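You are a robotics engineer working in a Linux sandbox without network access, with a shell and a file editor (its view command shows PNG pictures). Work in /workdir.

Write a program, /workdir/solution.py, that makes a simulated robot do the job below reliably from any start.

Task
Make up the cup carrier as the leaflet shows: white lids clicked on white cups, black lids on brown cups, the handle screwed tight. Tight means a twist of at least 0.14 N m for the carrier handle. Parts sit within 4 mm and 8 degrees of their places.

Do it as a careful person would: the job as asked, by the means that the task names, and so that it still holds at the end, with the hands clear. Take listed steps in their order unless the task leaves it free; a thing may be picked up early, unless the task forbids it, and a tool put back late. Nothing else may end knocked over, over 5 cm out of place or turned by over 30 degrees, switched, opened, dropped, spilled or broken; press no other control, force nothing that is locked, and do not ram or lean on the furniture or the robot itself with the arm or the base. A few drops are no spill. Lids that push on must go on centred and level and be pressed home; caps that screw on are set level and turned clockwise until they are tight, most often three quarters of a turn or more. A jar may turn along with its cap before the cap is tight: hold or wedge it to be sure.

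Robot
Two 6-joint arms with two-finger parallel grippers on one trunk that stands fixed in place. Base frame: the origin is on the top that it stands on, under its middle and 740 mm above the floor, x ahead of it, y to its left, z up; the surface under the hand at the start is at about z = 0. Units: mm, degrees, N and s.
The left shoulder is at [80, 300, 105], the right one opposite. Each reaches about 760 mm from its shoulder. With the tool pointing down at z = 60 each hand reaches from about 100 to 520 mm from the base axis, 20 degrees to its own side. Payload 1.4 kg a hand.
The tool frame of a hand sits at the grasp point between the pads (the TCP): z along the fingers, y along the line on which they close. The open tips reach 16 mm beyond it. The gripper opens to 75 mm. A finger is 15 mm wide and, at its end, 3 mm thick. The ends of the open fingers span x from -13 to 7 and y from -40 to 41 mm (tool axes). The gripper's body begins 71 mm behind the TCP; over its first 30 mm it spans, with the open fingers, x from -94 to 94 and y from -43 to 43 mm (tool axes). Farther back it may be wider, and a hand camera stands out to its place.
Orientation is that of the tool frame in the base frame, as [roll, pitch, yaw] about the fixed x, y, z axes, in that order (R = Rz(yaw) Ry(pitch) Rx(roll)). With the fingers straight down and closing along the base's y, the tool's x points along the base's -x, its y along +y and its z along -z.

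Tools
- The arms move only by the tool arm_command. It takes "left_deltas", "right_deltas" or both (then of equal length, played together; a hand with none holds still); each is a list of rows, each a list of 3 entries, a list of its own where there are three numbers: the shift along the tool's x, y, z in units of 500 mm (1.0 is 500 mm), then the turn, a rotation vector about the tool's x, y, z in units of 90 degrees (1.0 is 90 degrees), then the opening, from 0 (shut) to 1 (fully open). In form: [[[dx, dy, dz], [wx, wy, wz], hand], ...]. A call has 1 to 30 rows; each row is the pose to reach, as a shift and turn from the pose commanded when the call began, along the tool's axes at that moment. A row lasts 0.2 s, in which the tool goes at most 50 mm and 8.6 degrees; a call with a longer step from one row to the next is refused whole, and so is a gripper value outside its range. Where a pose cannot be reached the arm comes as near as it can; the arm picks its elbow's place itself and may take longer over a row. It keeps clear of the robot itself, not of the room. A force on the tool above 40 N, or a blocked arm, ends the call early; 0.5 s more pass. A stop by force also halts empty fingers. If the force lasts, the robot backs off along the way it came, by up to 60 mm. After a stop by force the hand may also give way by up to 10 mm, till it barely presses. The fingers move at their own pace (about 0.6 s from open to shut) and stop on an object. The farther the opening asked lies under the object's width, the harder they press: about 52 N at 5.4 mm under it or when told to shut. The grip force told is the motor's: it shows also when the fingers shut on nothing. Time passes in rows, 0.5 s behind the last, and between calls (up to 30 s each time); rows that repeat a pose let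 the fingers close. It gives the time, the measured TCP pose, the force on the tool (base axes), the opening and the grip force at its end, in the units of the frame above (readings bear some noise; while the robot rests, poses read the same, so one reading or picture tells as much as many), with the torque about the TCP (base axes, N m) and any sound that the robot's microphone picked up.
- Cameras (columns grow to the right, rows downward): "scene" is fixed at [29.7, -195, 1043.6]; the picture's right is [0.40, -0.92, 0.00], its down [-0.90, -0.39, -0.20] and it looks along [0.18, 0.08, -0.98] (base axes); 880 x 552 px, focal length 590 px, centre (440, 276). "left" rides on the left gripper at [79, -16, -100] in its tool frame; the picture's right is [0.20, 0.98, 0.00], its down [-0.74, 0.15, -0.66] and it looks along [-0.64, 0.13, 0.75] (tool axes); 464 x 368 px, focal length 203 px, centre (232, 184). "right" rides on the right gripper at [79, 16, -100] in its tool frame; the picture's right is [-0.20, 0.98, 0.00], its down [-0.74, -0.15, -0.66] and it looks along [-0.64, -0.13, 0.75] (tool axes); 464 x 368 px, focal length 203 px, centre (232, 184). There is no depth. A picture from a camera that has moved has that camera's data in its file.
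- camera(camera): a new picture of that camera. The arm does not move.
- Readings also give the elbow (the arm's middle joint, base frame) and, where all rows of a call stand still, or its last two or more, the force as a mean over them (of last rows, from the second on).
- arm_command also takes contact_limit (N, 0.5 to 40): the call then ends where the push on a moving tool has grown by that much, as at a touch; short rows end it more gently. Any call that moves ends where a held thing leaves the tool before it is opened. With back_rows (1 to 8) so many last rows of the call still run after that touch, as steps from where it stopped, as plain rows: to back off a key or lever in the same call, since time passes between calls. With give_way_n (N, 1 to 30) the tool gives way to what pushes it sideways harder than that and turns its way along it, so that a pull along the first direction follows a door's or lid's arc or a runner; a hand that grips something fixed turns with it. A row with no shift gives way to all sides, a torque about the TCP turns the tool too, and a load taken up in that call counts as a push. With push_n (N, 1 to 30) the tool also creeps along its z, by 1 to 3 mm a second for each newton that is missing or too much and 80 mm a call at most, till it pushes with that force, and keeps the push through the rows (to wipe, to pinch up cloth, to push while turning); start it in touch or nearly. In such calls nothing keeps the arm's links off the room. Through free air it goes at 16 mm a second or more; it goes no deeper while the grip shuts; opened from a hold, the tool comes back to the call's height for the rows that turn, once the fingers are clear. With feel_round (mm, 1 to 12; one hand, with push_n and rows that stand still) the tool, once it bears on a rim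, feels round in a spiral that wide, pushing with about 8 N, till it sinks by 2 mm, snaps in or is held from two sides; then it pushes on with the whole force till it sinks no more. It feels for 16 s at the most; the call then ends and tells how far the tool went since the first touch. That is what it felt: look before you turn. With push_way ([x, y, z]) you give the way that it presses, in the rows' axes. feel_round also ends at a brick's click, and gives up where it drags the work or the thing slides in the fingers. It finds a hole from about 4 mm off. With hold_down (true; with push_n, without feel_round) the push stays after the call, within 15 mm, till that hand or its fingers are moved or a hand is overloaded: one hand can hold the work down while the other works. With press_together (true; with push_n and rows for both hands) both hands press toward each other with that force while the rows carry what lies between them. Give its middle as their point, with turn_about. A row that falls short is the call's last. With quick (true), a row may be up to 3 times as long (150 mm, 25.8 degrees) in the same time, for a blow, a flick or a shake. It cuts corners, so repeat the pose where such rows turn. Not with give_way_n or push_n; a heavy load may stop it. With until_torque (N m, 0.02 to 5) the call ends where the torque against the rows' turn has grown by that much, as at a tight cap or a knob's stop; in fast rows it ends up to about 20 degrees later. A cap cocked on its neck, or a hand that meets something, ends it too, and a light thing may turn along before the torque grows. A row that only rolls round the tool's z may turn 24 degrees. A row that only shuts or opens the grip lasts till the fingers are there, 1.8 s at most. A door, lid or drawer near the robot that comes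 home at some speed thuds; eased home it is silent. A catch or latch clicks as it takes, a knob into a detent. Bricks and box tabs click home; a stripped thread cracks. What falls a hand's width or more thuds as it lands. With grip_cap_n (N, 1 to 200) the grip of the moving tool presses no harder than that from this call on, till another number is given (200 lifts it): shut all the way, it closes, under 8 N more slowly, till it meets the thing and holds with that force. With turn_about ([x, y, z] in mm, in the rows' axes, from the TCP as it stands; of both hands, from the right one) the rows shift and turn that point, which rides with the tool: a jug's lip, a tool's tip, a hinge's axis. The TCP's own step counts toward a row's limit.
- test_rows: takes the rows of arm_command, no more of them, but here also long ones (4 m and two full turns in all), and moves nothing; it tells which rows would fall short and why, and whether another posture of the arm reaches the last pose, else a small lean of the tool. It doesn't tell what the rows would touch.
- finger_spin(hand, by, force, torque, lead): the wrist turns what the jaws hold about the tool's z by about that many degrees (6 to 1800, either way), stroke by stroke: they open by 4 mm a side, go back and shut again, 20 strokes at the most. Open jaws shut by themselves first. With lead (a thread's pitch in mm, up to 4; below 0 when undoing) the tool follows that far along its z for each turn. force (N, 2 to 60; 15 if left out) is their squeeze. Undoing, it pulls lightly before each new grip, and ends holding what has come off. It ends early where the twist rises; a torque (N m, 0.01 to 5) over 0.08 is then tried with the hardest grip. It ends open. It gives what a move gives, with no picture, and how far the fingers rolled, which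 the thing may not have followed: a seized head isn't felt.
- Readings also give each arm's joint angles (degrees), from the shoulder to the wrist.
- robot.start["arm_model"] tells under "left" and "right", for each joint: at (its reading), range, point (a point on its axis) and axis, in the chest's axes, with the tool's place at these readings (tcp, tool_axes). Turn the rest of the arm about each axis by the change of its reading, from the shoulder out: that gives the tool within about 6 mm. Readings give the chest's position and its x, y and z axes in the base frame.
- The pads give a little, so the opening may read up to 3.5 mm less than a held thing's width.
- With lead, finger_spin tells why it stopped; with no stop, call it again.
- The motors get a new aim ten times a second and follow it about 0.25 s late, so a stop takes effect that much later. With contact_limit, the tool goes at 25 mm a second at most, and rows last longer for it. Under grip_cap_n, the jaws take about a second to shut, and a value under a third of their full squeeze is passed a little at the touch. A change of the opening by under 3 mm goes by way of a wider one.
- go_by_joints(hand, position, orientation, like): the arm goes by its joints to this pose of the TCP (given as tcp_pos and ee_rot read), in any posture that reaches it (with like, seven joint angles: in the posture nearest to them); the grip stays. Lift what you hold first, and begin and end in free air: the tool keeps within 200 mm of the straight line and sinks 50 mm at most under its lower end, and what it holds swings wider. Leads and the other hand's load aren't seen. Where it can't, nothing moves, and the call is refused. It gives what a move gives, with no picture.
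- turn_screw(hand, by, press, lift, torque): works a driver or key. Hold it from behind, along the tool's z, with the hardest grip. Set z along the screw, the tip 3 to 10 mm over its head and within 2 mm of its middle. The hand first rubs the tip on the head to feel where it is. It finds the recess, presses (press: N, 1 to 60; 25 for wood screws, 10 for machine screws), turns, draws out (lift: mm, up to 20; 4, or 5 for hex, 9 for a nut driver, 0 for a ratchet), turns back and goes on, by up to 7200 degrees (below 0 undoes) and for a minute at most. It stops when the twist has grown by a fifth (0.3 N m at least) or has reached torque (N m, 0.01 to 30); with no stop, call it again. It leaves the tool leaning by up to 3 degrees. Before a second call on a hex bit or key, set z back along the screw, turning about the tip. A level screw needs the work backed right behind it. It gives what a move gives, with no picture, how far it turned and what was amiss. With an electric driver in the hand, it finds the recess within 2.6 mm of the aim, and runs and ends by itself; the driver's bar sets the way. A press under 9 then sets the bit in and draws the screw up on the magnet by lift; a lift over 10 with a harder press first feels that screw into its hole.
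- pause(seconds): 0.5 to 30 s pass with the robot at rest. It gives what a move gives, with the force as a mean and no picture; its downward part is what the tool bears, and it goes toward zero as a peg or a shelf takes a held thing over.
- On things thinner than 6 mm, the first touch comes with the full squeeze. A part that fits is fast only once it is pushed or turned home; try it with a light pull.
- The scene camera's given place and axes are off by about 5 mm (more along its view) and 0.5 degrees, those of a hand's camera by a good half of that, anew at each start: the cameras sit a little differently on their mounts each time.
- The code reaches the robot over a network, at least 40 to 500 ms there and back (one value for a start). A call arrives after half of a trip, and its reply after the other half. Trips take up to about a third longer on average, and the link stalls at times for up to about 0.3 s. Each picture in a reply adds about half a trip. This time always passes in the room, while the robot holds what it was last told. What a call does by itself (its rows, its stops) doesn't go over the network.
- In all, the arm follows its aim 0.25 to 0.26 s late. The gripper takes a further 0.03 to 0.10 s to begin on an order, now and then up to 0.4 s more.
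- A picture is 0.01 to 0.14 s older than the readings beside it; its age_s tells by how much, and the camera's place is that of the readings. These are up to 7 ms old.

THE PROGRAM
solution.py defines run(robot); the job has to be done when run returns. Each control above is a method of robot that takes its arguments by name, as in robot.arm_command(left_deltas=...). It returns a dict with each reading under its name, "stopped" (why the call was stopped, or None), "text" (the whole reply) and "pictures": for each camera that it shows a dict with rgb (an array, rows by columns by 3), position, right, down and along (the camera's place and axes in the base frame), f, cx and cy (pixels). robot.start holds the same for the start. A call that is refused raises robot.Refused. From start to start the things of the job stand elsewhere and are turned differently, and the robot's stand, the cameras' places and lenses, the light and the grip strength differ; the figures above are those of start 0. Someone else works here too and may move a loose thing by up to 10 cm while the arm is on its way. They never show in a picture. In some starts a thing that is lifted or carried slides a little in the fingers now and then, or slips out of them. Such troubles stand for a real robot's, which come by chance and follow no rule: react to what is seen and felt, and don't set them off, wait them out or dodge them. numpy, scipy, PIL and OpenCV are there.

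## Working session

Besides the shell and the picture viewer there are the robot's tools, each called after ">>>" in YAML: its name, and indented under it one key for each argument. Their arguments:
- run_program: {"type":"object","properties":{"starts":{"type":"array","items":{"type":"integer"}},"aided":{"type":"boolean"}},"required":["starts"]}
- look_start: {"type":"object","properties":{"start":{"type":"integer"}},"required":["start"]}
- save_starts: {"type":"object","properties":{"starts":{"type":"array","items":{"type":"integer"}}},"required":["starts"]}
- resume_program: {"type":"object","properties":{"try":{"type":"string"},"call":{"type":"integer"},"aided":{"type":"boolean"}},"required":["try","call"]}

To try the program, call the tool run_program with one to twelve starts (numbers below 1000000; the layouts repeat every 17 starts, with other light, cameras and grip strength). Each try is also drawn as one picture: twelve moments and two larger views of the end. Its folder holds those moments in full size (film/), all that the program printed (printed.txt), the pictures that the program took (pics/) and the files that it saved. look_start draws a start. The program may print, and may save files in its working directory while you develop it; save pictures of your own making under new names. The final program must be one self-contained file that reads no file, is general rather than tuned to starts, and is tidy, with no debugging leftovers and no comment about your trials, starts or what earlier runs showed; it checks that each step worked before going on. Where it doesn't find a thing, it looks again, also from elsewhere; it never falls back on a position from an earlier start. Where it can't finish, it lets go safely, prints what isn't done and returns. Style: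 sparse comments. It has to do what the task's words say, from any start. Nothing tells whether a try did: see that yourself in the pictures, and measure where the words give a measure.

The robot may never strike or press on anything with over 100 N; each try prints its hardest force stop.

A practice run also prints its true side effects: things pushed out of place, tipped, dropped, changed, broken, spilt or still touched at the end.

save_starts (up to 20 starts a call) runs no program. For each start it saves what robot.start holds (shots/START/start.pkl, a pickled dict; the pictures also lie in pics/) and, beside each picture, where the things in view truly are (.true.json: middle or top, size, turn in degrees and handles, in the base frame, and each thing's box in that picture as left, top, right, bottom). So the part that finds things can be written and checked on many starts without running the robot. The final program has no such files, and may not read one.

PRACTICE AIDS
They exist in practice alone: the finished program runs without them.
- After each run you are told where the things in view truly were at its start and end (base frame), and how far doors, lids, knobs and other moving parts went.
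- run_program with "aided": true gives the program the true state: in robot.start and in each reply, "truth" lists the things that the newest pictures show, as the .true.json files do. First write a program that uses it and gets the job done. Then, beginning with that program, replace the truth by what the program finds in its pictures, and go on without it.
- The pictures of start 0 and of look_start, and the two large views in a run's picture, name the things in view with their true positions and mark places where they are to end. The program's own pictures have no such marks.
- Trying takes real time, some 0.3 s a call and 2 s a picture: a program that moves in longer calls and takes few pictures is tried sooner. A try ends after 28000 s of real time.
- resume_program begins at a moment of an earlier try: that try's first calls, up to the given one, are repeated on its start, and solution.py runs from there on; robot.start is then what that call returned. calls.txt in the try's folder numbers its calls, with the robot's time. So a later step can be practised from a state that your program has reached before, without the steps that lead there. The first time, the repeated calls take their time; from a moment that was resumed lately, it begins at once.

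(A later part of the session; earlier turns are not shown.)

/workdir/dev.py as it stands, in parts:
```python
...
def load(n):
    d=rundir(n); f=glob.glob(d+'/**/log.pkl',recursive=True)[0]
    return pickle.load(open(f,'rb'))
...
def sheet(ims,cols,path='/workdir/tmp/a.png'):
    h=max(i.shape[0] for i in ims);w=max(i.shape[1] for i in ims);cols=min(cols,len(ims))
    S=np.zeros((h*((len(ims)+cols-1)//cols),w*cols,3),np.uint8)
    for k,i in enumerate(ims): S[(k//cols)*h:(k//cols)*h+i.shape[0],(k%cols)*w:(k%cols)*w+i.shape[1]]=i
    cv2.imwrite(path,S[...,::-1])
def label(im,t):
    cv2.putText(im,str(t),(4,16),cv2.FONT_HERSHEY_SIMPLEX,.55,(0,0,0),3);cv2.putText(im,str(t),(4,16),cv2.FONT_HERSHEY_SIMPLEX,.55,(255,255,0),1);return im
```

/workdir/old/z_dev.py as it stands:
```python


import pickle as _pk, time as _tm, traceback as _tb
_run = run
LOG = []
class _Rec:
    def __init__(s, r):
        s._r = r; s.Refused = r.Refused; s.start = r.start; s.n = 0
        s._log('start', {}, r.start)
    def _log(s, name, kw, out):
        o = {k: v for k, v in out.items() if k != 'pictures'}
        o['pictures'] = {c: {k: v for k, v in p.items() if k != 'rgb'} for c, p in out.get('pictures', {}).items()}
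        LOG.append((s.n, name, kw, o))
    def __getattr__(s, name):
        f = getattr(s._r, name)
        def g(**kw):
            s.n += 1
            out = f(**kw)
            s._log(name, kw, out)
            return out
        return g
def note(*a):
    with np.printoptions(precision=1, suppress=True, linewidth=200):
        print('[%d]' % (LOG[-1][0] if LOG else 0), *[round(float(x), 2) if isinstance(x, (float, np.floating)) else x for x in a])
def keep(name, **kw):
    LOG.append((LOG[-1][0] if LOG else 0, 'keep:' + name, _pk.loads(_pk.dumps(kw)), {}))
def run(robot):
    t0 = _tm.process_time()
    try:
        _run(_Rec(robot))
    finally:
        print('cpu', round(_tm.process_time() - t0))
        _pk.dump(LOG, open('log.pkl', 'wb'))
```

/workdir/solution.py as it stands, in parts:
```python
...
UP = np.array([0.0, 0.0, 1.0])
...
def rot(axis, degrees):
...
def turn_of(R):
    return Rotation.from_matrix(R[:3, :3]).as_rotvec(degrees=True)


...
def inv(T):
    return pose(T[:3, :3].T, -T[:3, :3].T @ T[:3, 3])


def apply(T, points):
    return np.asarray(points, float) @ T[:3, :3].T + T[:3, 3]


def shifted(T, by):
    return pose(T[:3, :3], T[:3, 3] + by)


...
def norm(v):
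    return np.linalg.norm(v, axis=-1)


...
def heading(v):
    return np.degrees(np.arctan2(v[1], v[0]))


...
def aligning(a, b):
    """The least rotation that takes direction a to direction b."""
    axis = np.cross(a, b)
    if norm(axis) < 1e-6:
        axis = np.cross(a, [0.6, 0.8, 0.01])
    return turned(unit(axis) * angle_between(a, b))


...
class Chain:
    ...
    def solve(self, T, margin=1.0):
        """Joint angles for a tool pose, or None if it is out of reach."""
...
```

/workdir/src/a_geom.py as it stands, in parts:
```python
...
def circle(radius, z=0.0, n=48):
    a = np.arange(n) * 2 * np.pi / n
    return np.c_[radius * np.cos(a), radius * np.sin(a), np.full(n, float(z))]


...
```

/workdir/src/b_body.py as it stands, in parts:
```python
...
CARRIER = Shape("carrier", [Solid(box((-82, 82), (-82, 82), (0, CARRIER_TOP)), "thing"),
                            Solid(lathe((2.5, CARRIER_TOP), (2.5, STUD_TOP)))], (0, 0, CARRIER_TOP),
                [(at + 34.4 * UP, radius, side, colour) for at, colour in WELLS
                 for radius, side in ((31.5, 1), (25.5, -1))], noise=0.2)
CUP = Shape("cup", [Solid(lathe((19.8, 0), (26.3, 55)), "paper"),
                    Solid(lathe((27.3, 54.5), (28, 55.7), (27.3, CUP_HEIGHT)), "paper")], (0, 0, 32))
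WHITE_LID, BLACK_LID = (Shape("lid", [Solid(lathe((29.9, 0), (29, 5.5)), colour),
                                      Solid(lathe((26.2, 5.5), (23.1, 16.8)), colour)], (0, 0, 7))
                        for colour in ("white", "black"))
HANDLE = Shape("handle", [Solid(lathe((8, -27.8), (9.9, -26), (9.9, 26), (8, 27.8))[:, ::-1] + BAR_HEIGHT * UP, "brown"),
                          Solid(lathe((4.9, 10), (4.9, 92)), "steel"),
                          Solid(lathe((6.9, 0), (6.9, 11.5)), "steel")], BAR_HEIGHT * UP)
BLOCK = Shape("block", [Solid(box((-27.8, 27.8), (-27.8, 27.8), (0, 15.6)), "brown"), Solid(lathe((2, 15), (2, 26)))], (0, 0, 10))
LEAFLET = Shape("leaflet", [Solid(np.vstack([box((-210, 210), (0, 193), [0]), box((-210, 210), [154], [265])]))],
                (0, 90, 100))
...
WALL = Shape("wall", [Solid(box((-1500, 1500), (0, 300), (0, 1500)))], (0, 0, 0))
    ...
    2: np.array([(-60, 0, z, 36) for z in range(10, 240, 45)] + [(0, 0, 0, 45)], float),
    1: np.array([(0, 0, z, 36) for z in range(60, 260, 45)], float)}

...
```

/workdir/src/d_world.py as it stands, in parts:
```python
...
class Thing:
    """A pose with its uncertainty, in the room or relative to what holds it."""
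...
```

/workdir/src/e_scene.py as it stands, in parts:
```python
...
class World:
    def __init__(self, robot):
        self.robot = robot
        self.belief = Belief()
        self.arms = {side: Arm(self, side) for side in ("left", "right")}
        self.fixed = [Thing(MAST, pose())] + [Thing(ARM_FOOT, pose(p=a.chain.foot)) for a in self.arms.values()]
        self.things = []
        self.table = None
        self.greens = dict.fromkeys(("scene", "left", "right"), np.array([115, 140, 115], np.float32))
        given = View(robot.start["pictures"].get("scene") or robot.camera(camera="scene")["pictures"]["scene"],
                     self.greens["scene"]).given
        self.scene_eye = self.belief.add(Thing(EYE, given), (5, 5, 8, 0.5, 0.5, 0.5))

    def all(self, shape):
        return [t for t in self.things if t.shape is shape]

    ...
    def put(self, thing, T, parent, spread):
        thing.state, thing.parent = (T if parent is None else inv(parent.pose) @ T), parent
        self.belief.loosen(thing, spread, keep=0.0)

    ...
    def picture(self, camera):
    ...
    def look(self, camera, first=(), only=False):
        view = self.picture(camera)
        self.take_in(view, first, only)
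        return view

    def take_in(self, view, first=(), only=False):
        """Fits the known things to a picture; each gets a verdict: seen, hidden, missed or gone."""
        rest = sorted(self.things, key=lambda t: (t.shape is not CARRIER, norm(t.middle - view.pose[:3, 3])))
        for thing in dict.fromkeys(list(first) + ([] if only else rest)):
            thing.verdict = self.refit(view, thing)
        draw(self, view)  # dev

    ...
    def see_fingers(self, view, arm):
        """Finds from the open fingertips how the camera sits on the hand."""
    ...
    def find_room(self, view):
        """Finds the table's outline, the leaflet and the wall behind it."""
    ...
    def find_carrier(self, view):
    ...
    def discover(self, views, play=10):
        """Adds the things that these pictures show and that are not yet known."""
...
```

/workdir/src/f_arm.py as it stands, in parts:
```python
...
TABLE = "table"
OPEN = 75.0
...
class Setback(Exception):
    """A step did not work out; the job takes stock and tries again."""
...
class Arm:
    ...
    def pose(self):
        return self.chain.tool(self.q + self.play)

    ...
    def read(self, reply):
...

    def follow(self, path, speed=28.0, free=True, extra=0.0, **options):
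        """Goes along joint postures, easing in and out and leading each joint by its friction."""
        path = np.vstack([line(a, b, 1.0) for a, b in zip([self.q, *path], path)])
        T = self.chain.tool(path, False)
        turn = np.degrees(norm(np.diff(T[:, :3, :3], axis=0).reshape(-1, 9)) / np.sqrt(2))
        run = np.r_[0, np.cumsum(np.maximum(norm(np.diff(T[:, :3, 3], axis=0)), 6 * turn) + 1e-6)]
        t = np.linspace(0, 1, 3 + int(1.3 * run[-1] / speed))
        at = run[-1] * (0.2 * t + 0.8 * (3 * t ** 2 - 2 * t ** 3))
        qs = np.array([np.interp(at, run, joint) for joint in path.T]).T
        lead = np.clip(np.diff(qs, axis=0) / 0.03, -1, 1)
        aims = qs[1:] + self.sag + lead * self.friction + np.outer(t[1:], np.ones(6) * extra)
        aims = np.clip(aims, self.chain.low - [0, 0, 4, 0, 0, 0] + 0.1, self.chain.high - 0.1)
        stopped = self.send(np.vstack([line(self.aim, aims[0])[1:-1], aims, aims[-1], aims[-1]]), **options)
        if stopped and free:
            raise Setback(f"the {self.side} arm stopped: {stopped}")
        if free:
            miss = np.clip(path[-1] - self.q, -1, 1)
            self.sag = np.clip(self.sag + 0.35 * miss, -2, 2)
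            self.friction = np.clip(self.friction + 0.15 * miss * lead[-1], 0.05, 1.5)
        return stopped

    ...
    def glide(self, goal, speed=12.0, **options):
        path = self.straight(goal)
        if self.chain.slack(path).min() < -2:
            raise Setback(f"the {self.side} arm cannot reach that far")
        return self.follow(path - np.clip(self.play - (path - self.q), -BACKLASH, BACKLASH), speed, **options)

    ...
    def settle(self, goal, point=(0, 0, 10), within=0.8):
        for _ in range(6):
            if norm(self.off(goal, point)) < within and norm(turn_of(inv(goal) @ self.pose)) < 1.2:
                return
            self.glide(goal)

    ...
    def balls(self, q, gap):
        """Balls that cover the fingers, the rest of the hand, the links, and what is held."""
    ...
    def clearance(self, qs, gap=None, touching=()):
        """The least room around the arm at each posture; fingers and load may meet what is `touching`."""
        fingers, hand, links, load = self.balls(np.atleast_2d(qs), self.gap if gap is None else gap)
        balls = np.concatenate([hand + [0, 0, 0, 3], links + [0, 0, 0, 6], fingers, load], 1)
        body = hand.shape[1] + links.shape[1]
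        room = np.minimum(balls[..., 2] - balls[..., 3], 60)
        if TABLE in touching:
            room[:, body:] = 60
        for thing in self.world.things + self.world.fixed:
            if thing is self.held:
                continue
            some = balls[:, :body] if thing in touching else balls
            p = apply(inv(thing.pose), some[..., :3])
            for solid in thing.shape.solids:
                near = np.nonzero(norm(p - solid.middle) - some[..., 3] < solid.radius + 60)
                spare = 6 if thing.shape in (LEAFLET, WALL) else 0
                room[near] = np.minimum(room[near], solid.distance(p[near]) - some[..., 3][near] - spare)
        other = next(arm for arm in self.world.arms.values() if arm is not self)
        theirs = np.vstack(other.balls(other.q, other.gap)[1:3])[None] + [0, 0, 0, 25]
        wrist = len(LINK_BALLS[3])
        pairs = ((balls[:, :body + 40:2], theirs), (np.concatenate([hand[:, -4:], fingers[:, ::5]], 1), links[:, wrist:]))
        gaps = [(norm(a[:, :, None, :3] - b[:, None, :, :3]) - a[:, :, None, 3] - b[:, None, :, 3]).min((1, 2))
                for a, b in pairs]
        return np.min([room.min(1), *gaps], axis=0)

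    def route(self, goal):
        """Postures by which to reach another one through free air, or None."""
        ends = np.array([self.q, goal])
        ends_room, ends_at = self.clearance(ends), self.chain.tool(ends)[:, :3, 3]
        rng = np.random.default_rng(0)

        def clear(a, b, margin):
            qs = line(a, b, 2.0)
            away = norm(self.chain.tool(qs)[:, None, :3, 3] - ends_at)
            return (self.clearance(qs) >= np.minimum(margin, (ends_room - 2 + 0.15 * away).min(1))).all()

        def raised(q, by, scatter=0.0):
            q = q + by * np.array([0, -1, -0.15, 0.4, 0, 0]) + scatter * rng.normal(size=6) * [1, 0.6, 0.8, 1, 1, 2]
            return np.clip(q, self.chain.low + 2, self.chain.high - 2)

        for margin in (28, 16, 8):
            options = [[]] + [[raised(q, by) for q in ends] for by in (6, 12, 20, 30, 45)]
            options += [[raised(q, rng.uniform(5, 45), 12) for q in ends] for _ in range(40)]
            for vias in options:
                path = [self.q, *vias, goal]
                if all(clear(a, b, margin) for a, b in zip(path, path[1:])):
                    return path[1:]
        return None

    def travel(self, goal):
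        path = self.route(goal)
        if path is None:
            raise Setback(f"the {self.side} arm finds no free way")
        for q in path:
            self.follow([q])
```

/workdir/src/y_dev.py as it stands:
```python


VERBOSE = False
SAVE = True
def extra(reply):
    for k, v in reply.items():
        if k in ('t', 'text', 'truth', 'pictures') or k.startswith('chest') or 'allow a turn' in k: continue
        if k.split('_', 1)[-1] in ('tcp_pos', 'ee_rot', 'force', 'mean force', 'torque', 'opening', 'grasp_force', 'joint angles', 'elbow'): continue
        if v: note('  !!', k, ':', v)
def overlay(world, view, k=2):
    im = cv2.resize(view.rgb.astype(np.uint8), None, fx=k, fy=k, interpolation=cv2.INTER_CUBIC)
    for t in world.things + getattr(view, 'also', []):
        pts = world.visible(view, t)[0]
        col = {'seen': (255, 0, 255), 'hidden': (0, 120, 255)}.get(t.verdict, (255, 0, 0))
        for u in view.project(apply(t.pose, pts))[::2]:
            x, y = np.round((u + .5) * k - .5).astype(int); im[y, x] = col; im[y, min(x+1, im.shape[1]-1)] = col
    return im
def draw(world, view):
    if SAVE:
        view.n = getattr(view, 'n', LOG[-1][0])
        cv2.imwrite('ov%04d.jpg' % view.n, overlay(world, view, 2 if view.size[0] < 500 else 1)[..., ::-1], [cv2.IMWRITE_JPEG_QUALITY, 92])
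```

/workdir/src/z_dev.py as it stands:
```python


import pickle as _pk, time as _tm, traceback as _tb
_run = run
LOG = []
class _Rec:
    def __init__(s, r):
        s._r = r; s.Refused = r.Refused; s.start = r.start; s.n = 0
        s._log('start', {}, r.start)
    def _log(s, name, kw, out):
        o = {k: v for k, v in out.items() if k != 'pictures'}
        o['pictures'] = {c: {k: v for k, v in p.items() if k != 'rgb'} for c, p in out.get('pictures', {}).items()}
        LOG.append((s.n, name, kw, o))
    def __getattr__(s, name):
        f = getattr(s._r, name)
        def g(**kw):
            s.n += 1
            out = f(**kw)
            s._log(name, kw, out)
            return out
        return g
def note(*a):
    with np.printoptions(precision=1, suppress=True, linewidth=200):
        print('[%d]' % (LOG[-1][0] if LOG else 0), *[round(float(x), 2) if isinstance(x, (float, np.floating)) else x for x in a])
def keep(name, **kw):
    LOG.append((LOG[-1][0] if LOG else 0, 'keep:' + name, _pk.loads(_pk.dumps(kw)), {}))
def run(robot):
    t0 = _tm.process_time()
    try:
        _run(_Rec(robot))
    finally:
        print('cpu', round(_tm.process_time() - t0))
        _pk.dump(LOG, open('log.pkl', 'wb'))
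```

```bash
cd /workdir && python3 - <<'E'
s=open('src/f_arm.py').read()
s=s.replace("def follow(self, path, speed=28.0, free=True, extra=0.0, **options):","def follow(self, path, speed=28.0, free=True, beyond=0.0, **options):").replace("np.ones(6) * extra","np.ones(6) * beyond")
s=s.replace('''        room = np.minimum(balls[..., 2] - balls[..., 3], 60)
        if TABLE in touching:
            room[:, body:] = 60
''','''        room = balls[..., 2] - balls[..., 3]
        room[:, body:] -= self.world.unknown_height
        if TABLE in touching:
            room[:, body:] += 60 * (room[:, body:] > -0.3)
        room = np.minimum(room, 60)
''')
s=s.replace('''    def route(self, goal):''','''    def rate(self, tools, gap, touching=(), lifts=(0,)):
        """How easily the arm takes each tool pose and those above it; minus infinity if it can't."""
        slack, room = np.full((2, len(tools)), 99.0)
        for lift in lifts[::-1]:
            q = self.chain.solve(shifted(tools, lift * UP))
            slack = np.minimum(slack, self.chain.slack(q) + 2 * (lift > 0))
            fit = (slack > 3) & (room > 3)
            if fit.any():
                room[fit] = np.minimum(room[fit], self.clearance(q[fit], gap, touching))
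        score = -40 / np.maximum(slack, 1) - 60 / np.maximum(room, 1) - (q[:, 4] / 40) ** 2 - (q[:, 5] / 70) ** 2
        return np.where((slack > 3) & (room > 3), score, -np.inf)

    def route(self, goal):''')
open('src/f_arm.py','w').write(s)
s=open('src/e_scene.py').read()
s=s.replace("        self.table = None\n","        self.table = None\n        self.unknown_height = BAR_HEIGHT + 10\n")
open('src/e_scene.py','w').write(s)
E
cat > src/g_plan.py <<'E'


# ---------------------------------------------------------------- choosing grasps

HOVER = 50.0
SPINS = pose(rot("z", np.arange(0.0, 360, 15)))


class Grip:
    """A way to hold a thing: the tool's pose in its frame, leaning about the line on which it closes."""

    def __init__(self, height, pad, spin, lean, width, force):
        R = rot("z", spin) @ rot("y", 180 - lean)
        T = pose(R, height * UP - R @ pad)
        self.tool = shifted(T, max(0, 1.2 - apply(T, FINGER_TIP)[:, 2].min()) * UP)
        self.lean, self.width, self.force = lean, width, force
        self.opening = min(width + 30, OPEN)
        self.cost = abs(lean - 10) / 10 + spin / 45


def grips(shape):
    for lean in range(-50, 61, 5):
        if shape is CUP:
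            yield Grip(55.5, (-1, 0, -1), 0, lean, 54, 14)
        elif shape is HANDLE:
            yield Grip(BAR_HEIGHT, (-1, 0, 3), 0, lean, 20, 200)
            yield Grip(BAR_HEIGHT, (-1, 0, 7), 90, lean, 56, 200)
        else:
            yield Grip(4, (0, 0, 13), 0, lean, 60, 20)


class Plan:
    """The best way for an arm to take a thing from one pose to any of some others, if there is one."""

    def __init__(self, arm, thing, start, goals, meets=(), lift=HOVER):
        self.arm, self.thing, self.score = arm, thing, -np.inf
        ways = list(grips(thing.shape))
        spins = SPINS[::12] if thing.shape is HANDLE else SPINS
        for grip in sorted(ways, key=lambda g: g.cost):
            if -grip.cost - 4 < self.score:
                break
            take = arm.rate(start @ spins @ grip.tool, grip.opening, (thing, TABLE), (0, HOVER / 2, HOVER))
            if take.max() - grip.cost > self.score:
                give = arm.rate(goals @ grip.tool, grip.width + 12, (thing, TABLE, *meets), (0, lift / 2, lift))
                if take.max() + give.max() - grip.cost > self.score:
                    self.score, self.grip = take.max() + give.max() - grip.cost, grip
                    self.hold, self.goal = spins[take.argmax()] @ grip.tool, goals[give.argmax()]

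    def __bool__(self):
        return bool(np.isfinite(self.score))
E
cat > src/h_job.py <<'E'


# ---------------------------------------------------------------- the job

REST = np.array([0.0, -15, 97, 86, 0, 0])


class Job:
    def __init__(self, robot):
        self.robot = robot
        self.world = World(robot)
        self.main = self.helper = None

    @property
    def carrier(self):
        return self.world.all(CARRIER)[0]

    def rest(self, arm, outward=0):
        for yaw in (outward, outward / 2, 0, -15, -30):
            q = (REST - [yaw, 0, 0, 0, 0, 0]) * arm.chain.signs
            if arm.clearance(q)[0] > 25:
                return arm.travel(q) if np.abs(q - arm.q).max() > 3 else None

    def begin(self):
        world = self.world
        world.find_room(world.picture("scene"))
        for arm in world.arms.values():
            if arm.pose[2, 3] < 160:
                arm.follow([arm.q - [0, 7, 0, 0, 0, 0]], 12)
            self.rest(arm)
        world.find_carrier(world.picture("scene"))
        self.main, self.helper = sorted(world.arms.values(), key=lambda a: norm(a.chain.foot - self.carrier.at))
        self.take_stock()
        self.calibrate(self.main)

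    def sweep(self, arm):
        views = []
        for k, yaw in enumerate(range(-60, 111, 28)):
            q = (REST + [yaw, 0, 0, 0, 8 * (-1) ** k, 15 * (-1) ** (k // 2)]) * arm.chain.signs
            if arm.clearance(q)[0] > 25 and arm.route(q):
                arm.travel(q)
                views.append(self.world.picture(arm.side))
                if not arm.calibrated:
                    self.world.see_fingers(views[-1], arm)
                self.world.take_in(views[-1])
        return views

    def take_stock(self):
        world = self.world
        self.rest(self.main, 75)
        views = [world.look("scene")] + self.sweep(self.main)
        world.discover(views)
        world.unknown_height = 0

    def inspect(self, arm, point, turn=0.0, lean=10, distance=90, first=()):
        """Looks at a point from near by, turned by about so much from the arm's own direction."""
        facing = heading(point - arm.chain.foot)
        options = np.array(list(itertools.product(range(-120, 121, 15), range(-10, 51, 10), (0, 25, 60))))
        R = rot("z", facing + options[:, 0]) @ rot("y", 180 - options[:, 1])
        tools = pose(R, point - R @ [10, 0, distance] - options[:, 2:] * R[:, :, 2])
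        score = arm.rate(tools, arm.gap, lifts=(0, -18)) - np.abs(options - [turn, lean, 0]) @ [0.1, 0.1, 0.04]
        if not np.isfinite(score.max()):
            return None
        arm.travel(arm.chain.solve(tools[score.argmax()]))
        return self.world.look(arm.side, first)

    def calibrate(self, arm):
        for turn, lean, distance in ((90, 10, 110), (45, 30, 60), (0, 0, 70), (-45, 30, 110), (-90, 10, 70)):
            self.inspect(arm, self.carrier.middle, turn * arm.chain.signs[0], lean, distance)
        arm.calibrated = True

    def sight(self, arm, thing):
        self.world.look(arm.side, [t for t in (arm.held, thing) if t])
        if thing.verdict in ("gone", "missed"):
            raise Setback(f"the {thing.shape.name} is not where it was")

    def pick(self, plan):
        arm, thing, grip = plan.arm, plan.thing, plan.grip
        arm.opening = grip.opening
        arm.travel(arm.chain.solve(shifted(thing.pose @ plan.hold, HOVER * UP)))
        self.sight(arm, thing)
        for height in (28, 6):
            arm.glide(shifted(thing.pose @ plan.hold, height * UP))
            self.sight(arm, thing)
        arm.settle(thing.pose @ plan.hold)
        T = thing.pose
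        arm.grip(0, grip.force)
        note("gripped", thing.shape.name, grip.lean, arm.gap, arm.reply[arm.side + "_grasp_force"], arm.off(T @ plan.hold, (0, 0, 10)))  # dev
        across = arm.pose[:3, 1]
        self.world.put(thing, shifted(T, across * (across @ (arm.pose[:3, 3] - thing.middle))), arm, (1, 0.5, 1, 1.5, 2, 1.5))
        arm.held = thing
        arm.glide(shifted(arm.pose, HOVER * UP))
        self.sight(arm, thing)
        note("in hand", (thing.state @ plan.hold)[:3, 3], turn_of(thing.state @ plan.hold), arm.gap)  # dev

    def tool_for(self, plan, at, axis=UP):
        """The tool pose that has the held thing at a place, with its axis along another."""
        tool = plan.goal @ plan.grip.tool
        tool = pose(aligning((tool @ plan.thing.state)[:3, 2], axis)) @ tool
        return shifted(tool, at - (tool @ plan.thing.state)[:3, 3])

    def bring(self, plan, base, spot, heights):
        arm = plan.arm
        arm.travel(arm.chain.solve(self.tool_for(plan, apply(base.pose, spot) + heights[0] * UP)))
        for height in heights[1:]:
            self.sight(arm, base)
            arm.glide(self.tool_for(plan, apply(base.pose, spot) + height * UP))

    def seat_cup(self, cup, well):
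        spot = well + CARRIER_FLOOR * UP
        plan = Plan(self.main, cup, cup.pose, shifted(SPINS, apply(self.carrier.pose, spot)), lift=45)
        arm = plan.arm
        self.pick(plan)
        self.bring(plan, self.carrier, spot, (45, 32, 8))
        self.sight(arm, self.carrier)
        arm.settle(self.tool_for(plan, apply(self.carrier.pose, spot) + 4 * UP), cup.state[:3, 3])
        for h in (2, 0, -2, -4):
            arm.glide(self.tool_for(plan, apply(self.carrier.pose, spot) + h * UP), free=False)
            note(h, apply(inv(self.carrier.pose), cup.at) - well, arm.force)
        arm.grip(plan.grip.width + 14)
        self.world.put(cup, pose(p=[*cup.at[:2], CARRIER_FLOOR]), self.carrier, (1.5, 1.5, 2, 0.5, 0.5, 0))
        arm.held = None
        arm.glide(shifted(arm.pose, 40 * UP))
        self.sight(arm, cup)
        note("seated", cup.state[:3, 3] - well, cup.lean)
        truth(self.world, cup)
E
cat >> src/y_dev.py <<'E'
def truth(world, *things):
    tr = next((o['truth'] for _, n, _, o in LOG[::-1] if o.get('truth') and n == 'camera'), None)
    car = next((t for _, n, _, o in LOG[::-1] for t in (o.get('truth') or []) if t['name'] == 'cup carrier'), None)
    if not tr or not car: return
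    off = np.r_[np.array(car['centre'][:2]) - world.all(CARRIER)[0].at[:2], 0]
    for th in things:
        c = apply(th.pose, [0, 0, {'handle': 55, 'cup': 28.5, 'lid': 8.5}.get(th.shape.name, 10)]) + off
        t = min(tr, key=lambda x: norm(np.array(x['centre']) - c) + 999 * (th.shape.name not in x['name']))
        note('   truth', t['name'], t['centre'], 'mine-true', c - t['centre'], {k: v for k, v in t.items() if k not in ('name', 'centre', 'size', 'box', 'boxes')})
E
cat > tmp/e1.py <<'E'

def run(robot):
    job = Job(robot); job.begin(); w = job.world
    note([(t.shape.name, t.colour) for t in w.things])
    cups = sorted(w.all(CUP), key=lambda c: norm(c.at - job.main.chain.foot))
    cup = next(c for c in cups if c.colour == 'white')
    job.seat_cup(cup, WELLS[0][0])
    lid = min(w.all(WHITE_LID), key=lambda c: norm(c.at - job.main.chain.foot))
    spot = CUP_HEIGHT * UP
    plan = Plan(job.main, lid, lid.pose, shifted(SPINS, apply(cup.pose, spot)), (cup,), lift=40); arm = plan.arm
    job.pick(plan)
    job.bring(plan, cup, spot, (40, 20, 6))
    job.sight(arm, cup)
    arm.settle(job.tool_for(plan, apply(cup.pose, spot) + 3 * UP))
    for h in (1, -1, -3, -5, -7, -9, -12, -15, -18, -21):
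        arm.glide(job.tool_for(plan, apply(cup.pose, spot) + h * UP), free=False)
        before = apply(inv(cup.pose), lid.at) - spot
        w.look(arm.side, [lid, job.carrier])
        note(h, before, apply(inv(cup.pose), lid.at) - spot, lid.lean, arm.force, arm.gap, lid.verdict, job.carrier.verdict); truth(w, lid)
        keep('stiff', aim=arm.aim, q=arm.q, f=arm.force, t=arm.torque)
        if arm.force[2] > 25 or arm.heard: break
    arm.glide(arm.pose, free=False)
    arm.grip(75); arm.held = None; w.put(lid, lid.pose, cup, (2, 2, 2, 3, 3, 0))
    arm.glide(shifted(arm.pose, 40 * UP)); w.look(arm.side); note(lid.state[:3, 3], lid.lean, lid.verdict); truth(w, lid, cup)
E
cat > mk.sh <<'E'
#!/bin/bash
cd /workdir; cat src/[a-x]_*.py $1 src/y_dev.py src/z_dev.py > solution.py; python3 -m py_compile solution.py
E
chmod +x mk.sh; ./mk.sh tmp/e1.py
```

```text
(no output)
```

>>> run_program:
  starts: [8]
  aided: true

```text
start 8: the program crashed; ended at 7 s after 5 calls; force stops 0; side effects: samples leaflet is still touched; picture: runs/007_start8/film.png
truly, at the start (base frame, mm): cup carrier middle [369.0, -173.0, 24.0], turned 166.0 degrees; tasting cup middle [225.0, -347.0, 29.0], turned 160.0 degrees; tasting cup middle [141.0, -200.0, 29.0], turned -63.0 degrees; tasting cup middle [220.0, 16.0, 29.0], turned -176.0 degrees; tasting cup middle [133.0, -54.0, 29.0], turned 47.0 degrees; sip lid middle [527.0, -252.0, 9.0], turned -30.0 degrees; sip lid middle [344.0, -480.0, 9.0], turned 89.0 degrees; sip lid middle [453.0, -601.0, 9.0], turned -43.0 degrees; sip lid middle [503.0, -368.0, 9.0], turned -70.0 degrees; carrier handle middle [437.0, -488.0, 55.0], turned 50.0 degrees; leaflet middle [545.0, 8.0, 133.0], turned -38.0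 degrees; peg block middle [583.0, -463.0, 13.0], turned -45.0 degrees
truly, at the end (base frame, mm): cup carrier middle [369.0, -173.0, 24.0], turned 166.0 degrees; tasting cup middle [225.0, -347.0, 29.0], turned 160.0 degrees; tasting cup middle [141.0, -200.0, 29.0], turned -63.0 degrees; tasting cup middle [220.0, 16.0, 29.0], turned -176.0 degrees; tasting cup middle [133.0, -54.0, 29.0], turned 47.0 degrees; sip lid middle [527.0, -252.0, 9.0], turned -30.0 degrees; sip lid middle [344.0, -480.0, 9.0], turned 89.0 degrees; sip lid middle [453.0, -601.0, 9.0], turned -43.0 degrees; sip lid middle [503.0, -368.0, 9.0], turned -70.0 degrees; carrier handle middle [437.0, -488.0, 55.0], turned 50.0 degrees; leaflet middle [542.0, 5.0, 133.0], turned -37.0 degrees; peg block middle [583.0, -463.0, 13.0], turned -45.0 degrees
[1] leaflet [535.4   8.    0. ] -38.0 0.98
[4] carrier [ 363.5 -175.5    0. ] 165.5 0.96
[5]   found [('lid', 180, 0.88), ('lid', 0, 0.81)] [ 449.  -600.5    9.8]
[5]   found [('cup', 0, 0.87), ('lid', 0, 0.74)] [ 221.1 -342.8   32. ]
[5]   found [('lid', 0, 0.85), ('lid', 180, 0.84)] [ 523.3 -248.7    7. ]
[5]   found [('lid', 0, 0.93), ('lid', 180, 0.89)] [ 341.  -477.7    7. ]
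[5]   found [('cup', 0, 0.88), ('lid', 180, 0.76)] [ 137.6 -198.3   32. ]
[5]   found [('lid', 0, 0.76), ('lid', 180, 0.73)] [ 500.6 -366.8    7. ]
[5]   found [('cup', 0, 0.87), ('lid', 180, 0.75)] [131.6 -52.3  32. ]
[5]   found [('cup', 0, 0.88), ('cup', 82, 0.61)] [217.2  21.5  32. ]
[5]   found [('handle', 0, 0.82), ('handle', 88, 0.43)] [ 433.7 -487.2  100. ]
[5]   found [('block', 0, 0.56), ('cup', 180, 0.28)] [ 583.4 -463.9   10. ]
[5] [('carrier', 'thing'), ('lid', 'white'), ('cup', 'white'), ('lid', 'white'), ('lid', 'black'), ('cup', 'white'), ('lid', 'black'), ('cup', 'white'), ('cup', 'white'), ('handle', 'brown'), ('block', 'brown')]
cpu 4
Traceback (most recent call last):
  File "solution.py", line 1362, in run
    _run(_Rec(robot))
    ~~~~^^^^^^^^^^^^^
  File "solution.py", line 1285, in run
    job.seat_cup(cup, WELLS[0][0])
    ~~~~~~~~~~~~^^^^^^^^^^^^^^^^^^
  File "solution.py", line 1265, in seat_cup
    self.pick(plan)
    ~~~~~~~~~^^^^^^
  File "solution.py", line 1230, in pick
    arm, thing, grip = plan.arm, plan.thing, plan.grip
                                             ^^^^^^^^^
AttributeError: 'Plan' object has no attribute 'grip'
```

```bash
cd /workdir && cat runs/007_start8/calls.txt | cut -c1-150; ls runs/007_start8 runs/007_start8/film; python3 - <<'E'
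exec(open('dev.py').read())
for n,name,kw,o in load((7,8)):
    if 't' in o: print(n,name,o['left_tcp_pos'],o['left_joint angles'],o['left_force'],o['right_joint angles'])
f=sorted(glob.glob('runs/007_start8/film/*'))
sheet([cv2.resize(cv2.imread(x)[...,::-1],None,fx=.8,fy=.8) for x in (f[0],f[-1],'runs/007_start8/ov0005.jpg')],2)
E
```

```text
1 0.2 s camera
2 3.9 s arm_command
3 6.2 s arm_command
4 6.3 s camera
5 7.1 s camera
runs/007_start8:
calls.txt
film
film.png
log.pkl
ov0005.jpg
pics
printed.txt
solution.py

runs/007_start8/film:
00_0s.png
01_0s.png
02_0s.png
03_0s.png
04_6s.png
05_6s.png
06_6s.png
07_6s.png
08_7s.png
09_7s.png
10_7s.png
11_7s.png
0 start [387.1, 221.2, 127.5] [11.8, 24.5, 0.0, 74.2, 81.7, 89.6, 11.7] [0.3, 0.2, -0.1] [-58.7, 1.8, 0.0, 103.0, 75.3, 90.6, -58.7]
2 arm_command [382.9, 222.8, 163.3] [11.8, 18.0, 0.0, 74.1, 81.7, 89.8, 11.7] [0.8, -0.1, -0.6] [-58.6, 1.8, 0.0, 103.0, 75.3, 90.6, -58.7]
3 arm_command [382.9, 222.8, 163.4] [11.8, 18.0, 0.0, 74.1, 81.7, 89.8, 11.7] [1.3, -0.4, -0.8] [-58.6, -5.1, 0.0, 102.8, 75.2, 90.6, -58.8]
```

View /workdir/tmp/a.png

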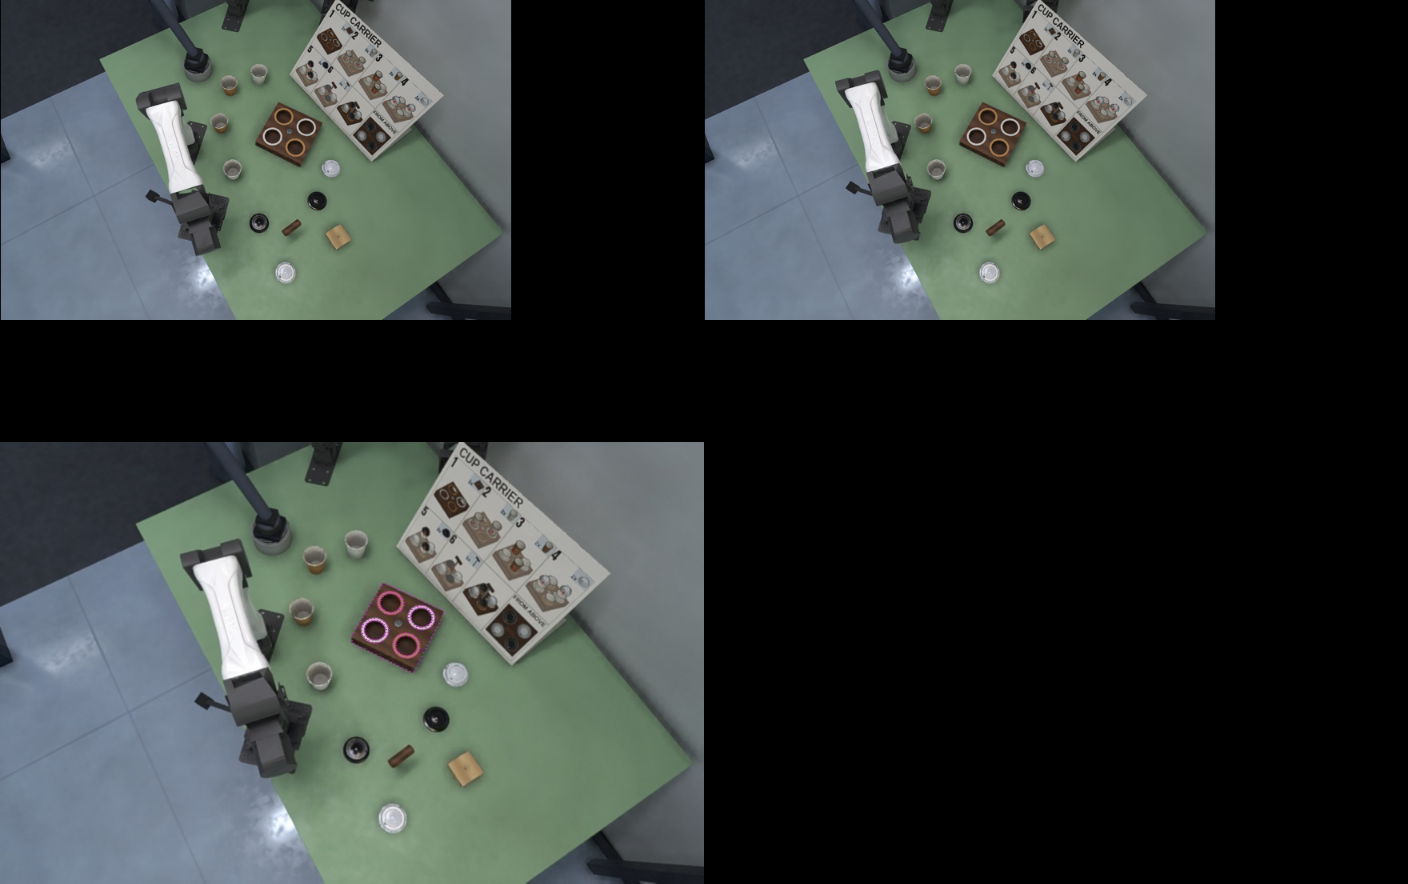

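```bash
cd /workdir && python3 - <<'E'
s=open('src/f_arm.py').read()
s=s.replace('''        balls = np.concatenate([hand + [0, 0, 0, 3], links + [0, 0, 0, 6], fingers, load], 1)
        body = hand.shape[1] + links.shape[1]
''','''        balls = np.concatenate([hand + [0, 0, 0, 3], links[:, :-2] + [0, 0, 0, 6], fingers, load], 1)
        body = balls.shape[1] - fingers.shape[1] - load.shape[1]
''')
open('src/f_arm.py','w').write(s)
s=open('src/b_body.py').read()
s=s.replace("for z in range(60, 260, 45)], float)}","for z in range(240, 50, -45)], float)}")
open('src/b_body.py','w').write(s)
E
cat > tmp/off.py <<'E'
import glob,json,time
for f in sorted(glob.glob('src/[a-x]_*.py'))+['src/y_dev.py']: exec(compile(open(f).read(),f,'exec'))
exec(open('dev.py').read());SAVE=False
def note(*a): pass
class Fake:
    def camera(s,camera): return {'pictures':{camera:s.start['pictures'][camera]}}
def truths(st):
    out={}
    for f in glob.glob(f'shots/{st}/pics/*.true.json'):
        j=json.load(open(f));j=j if isinstance(j,list) else next(v for v in j.values() if isinstance(v,list))
        for t in j: out[t['name'],tuple(t['centre'])]=t
    return list(out.values())
def world(st,room=False):
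    r=Fake();r.start=pickle.load(open(f'shots/{st}/start.pkl','rb'));job=Job(r);w=job.world;w.unknown_height=0
    cache=f'tmp/room{st}.pkl'
    if room or not os.path.exists(cache):
        w.find_room(w.picture('scene'));pickle.dump((w.table,[t.state for t in w.fixed[3:]]),open(cache,'wb'))
    else:
        w.table,Ts=pickle.load(open(cache,'rb'));w.fixed+=[Thing(LEAFLET,Ts[0]),Thing(WALL,Ts[1])]
    for t in truths(st):
        sh={'cup carrier':CARRIER,'tasting cup':CUP,'sip lid':WHITE_LID,'carrier handle':HANDLE,'peg block':BLOCK}.get(t['name'])
        if t['name']=='leaflet': w.lf=t
        if sh and not t.get('tilt'): w.add(sh,pose(rot('z',t.get('yaw',0) or 0),[*t['centre'][:2],0]))
    job.main,job.helper=sorted(w.arms.values(),key=lambda a:norm(a.chain.foot-job.carrier.at)) if w.all(CARRIER) else (w.arms['right'],w.arms['left'])
    return job
def top(w,qs=None,k=.3):
    im=np.full((int(1000*k),int(1500*k),3),255,np.uint8);px=lambda p:np.c_[(750-p[:,1])*k,(850-p[:,0])*k].round().astype(np.int32)
    cv2.polylines(im,[px(w.table.points[w.table.vertices])],True,(0,160,0))
    for t in w.things+w.fixed:
        for s in t.shape.solids: cv2.polylines(im,[cv2.convexHull(px(apply(t.pose,s.points)))],True,(200,120,0) if t.shape is CUP else (0,0,0))
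    for a in w.arms.values():
        for part,c in zip(a.balls((qs or {}).get(a.side,a.q),a.gap),((255,0,0),(0,0,255),(170,170,170))):
            for b in part: cv2.circle(im,tuple(map(int,px(b[None])[0])),int(b[3]*k),c)
    return im
if __name__=='__main__':
    ims=[]
    for st in range(20):
        job=world(st);w=job.world;L=w.fixed[3]
        print(st,(apply(L.pose,[0,96.5,0])[:2]-w.lf['centre'][:2]).round(0),round(heading(L.pose[:,0])-w.lf['yaw'],1),[(a.side[0],a.q.round(0).tolist(),a.clearance(a.q).round(0)[0].item(),a.clearance(REST).round(0)[0].item()) for a in w.arms.values()])
        ims.append(label(top(w),st))
    sheet(ims,4)
E
python3 tmp/off.py
```

```text
0 [-15.   2.] 0.0 [('l', [-1.0, -21.0, 111.0, 61.0, 0.0, -1.0], 5.0, 23.0), ('r', [1.0, 25.0, 74.0, 82.0, -0.0, 1.0], 58.0, 60.0)]
1 [-3. -6.] 1.2 [('l', [-1.0, -21.0, 112.0, 61.0, 0.0, -1.0], -74.0, -57.0), ('r', [0.0, 26.0, 74.0, 82.0, -0.0, 0.0], 58.0, 60.0)]
2 [-5.  6.] 0.7 [('l', [-1.0, -21.0, 111.0, 61.0, 0.0, -1.0], 5.0, 22.0), ('r', [0.0, 25.0, 74.0, 82.0, -0.0, 1.0], 47.0, 60.0)]
3 [10. -5.] 0.8 [('l', [-1.0, 4.0, 101.0, 75.0, 0.0, -1.0], -64.0, -8.0), ('r', [-59.0, 2.0, 103.0, 75.0, 0.0, -59.0], 60.0, 60.0)]
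4 [13.  6.] -0.8 [('l', [-1.0, 4.0, 100.0, 77.0, 1.0, -1.0], -35.0, 26.0), ('r', [0.0, 26.0, 74.0, 82.0, -0.0, 0.0], 58.0, 60.0)]
5 [-5.  0.] 1.0 [('l', [-1.0, 4.0, 99.0, 78.0, 1.0, -1.0], -80.0, -34.0), ('r', [0.0, 25.0, 74.0, 82.0, -0.0, -1.0], 58.0, 60.0)]
6 [ 7. 18.] 2.5 [('l', [-1.0, 4.0, 97.0, 80.0, 0.0, -1.0], 1.0, 60.0), ('r', [0.0, 25.0, 74.0, 82.0, -1.0, 0.0], 58.0, 60.0)]
7 [1. 2.] 0.5 [('l', [-0.0, 25.0, 74.0, 82.0, 0.0, -1.0], 59.0, 60.0), ('r', [1.0, 4.0, 100.0, 77.0, -0.0, 1.0], -24.0, 42.0)]
8 [-3. -2.] -0.8 [('l', [-12.0, 25.0, 74.0, 82.0, 0.0, -12.0], -88.0, -56.0), ('r', [-59.0, 2.0, 103.0, 75.0, 1.0, -59.0], 60.0, 60.0)]
9 [ 7. -4.] 0.0 [('l', [0.0, 4.0, 101.0, 75.0, 0.0, 0.0], -40.0, 24.0), ('r', [0.0, 25.0, 74.0, 82.0, -1.0, 0.0], 45.0, 60.0)]
10 [-8.  5.] -1.8 [('l', [-12.0, 24.0, 75.0, 81.0, 0.0, -12.0], -27.0, 29.0), ('r', [0.0, 26.0, 74.0, 82.0, -0.0, 1.0], 54.0, 60.0)]
11 [ -8. -10.] -0.8 [('l', [-12.0, 24.0, 74.0, 81.0, 0.0, -12.0], -48.0, 32.0), ('r', [0.0, 26.0, 74.0, 82.0, -1.0, 0.0], 58.0, 60.0)]
12 [ 0. -1.] 1.8 [('l', [-0.0, -10.0, 74.0, 87.0, 0.0, -1.0], -43.0, -24.0), ('r', [1.0, 25.0, 74.0, 82.0, -0.0, 1.0], 3.0, 60.0)]
13 [5. 1.] 0.8 [('l', [-11.0, 3.0, 100.0, 77.0, 0.0, -11.0], 8.0, 60.0), ('r', [1.0, 26.0, 73.0, 82.0, -0.0, 1.0], 58.0, 60.0)]
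14 [-0.  8.] 0.2 [('l', [-1.0, 4.0, 100.0, 77.0, 0.0, -1.0], -26.0, 32.0), ('r', [-59.0, 2.0, 103.0, 75.0, 1.0, -59.0], 60.0, 60.0)]
15 [ 0. -2.] -1.0 [('l', [-11.0, 3.0, 101.0, 76.0, 0.0, -11.0], -5.0, 42.0), ('r', [-59.0, 2.0, 103.0, 75.0, 1.0, -59.0], 60.0, 60.0)]
16 [ 1. -1.] 0.0 [('l', [-11.0, 3.0, 100.0, 77.0, 0.0, -11.0], 10.0, 60.0), ('r', [0.0, 26.0, 74.0, 82.0, -0.0, 1.0], 58.0, 60.0)]
17 [  3. -10.] 0.0 [('l', [-1.0, -21.0, 112.0, 61.0, 0.0, -1.0], 11.0, 28.0), ('r', [1.0, 25.0, 74.0, 82.0, -0.0, 1.0], 58.0, 60.0)]
18 [-1. 17.] -0.5 [('l', [-1.0, -21.0, 112.0, 61.0, 0.0, -1.0], -48.0, -31.0), ('r', [0.0, 26.0, 74.0, 82.0, -0.0, 0.0], 58.0, 60.0)]
19 [ 1. -8.] -0.8 [('l', [-1.0, -21.0, 112.0, 61.0, 0.0, -1.0], 6.0, 23.0), ('r', [0.0, 26.0, 74.0, 82.0, -0.0, 1.0], 47.0, 60.0)]
```

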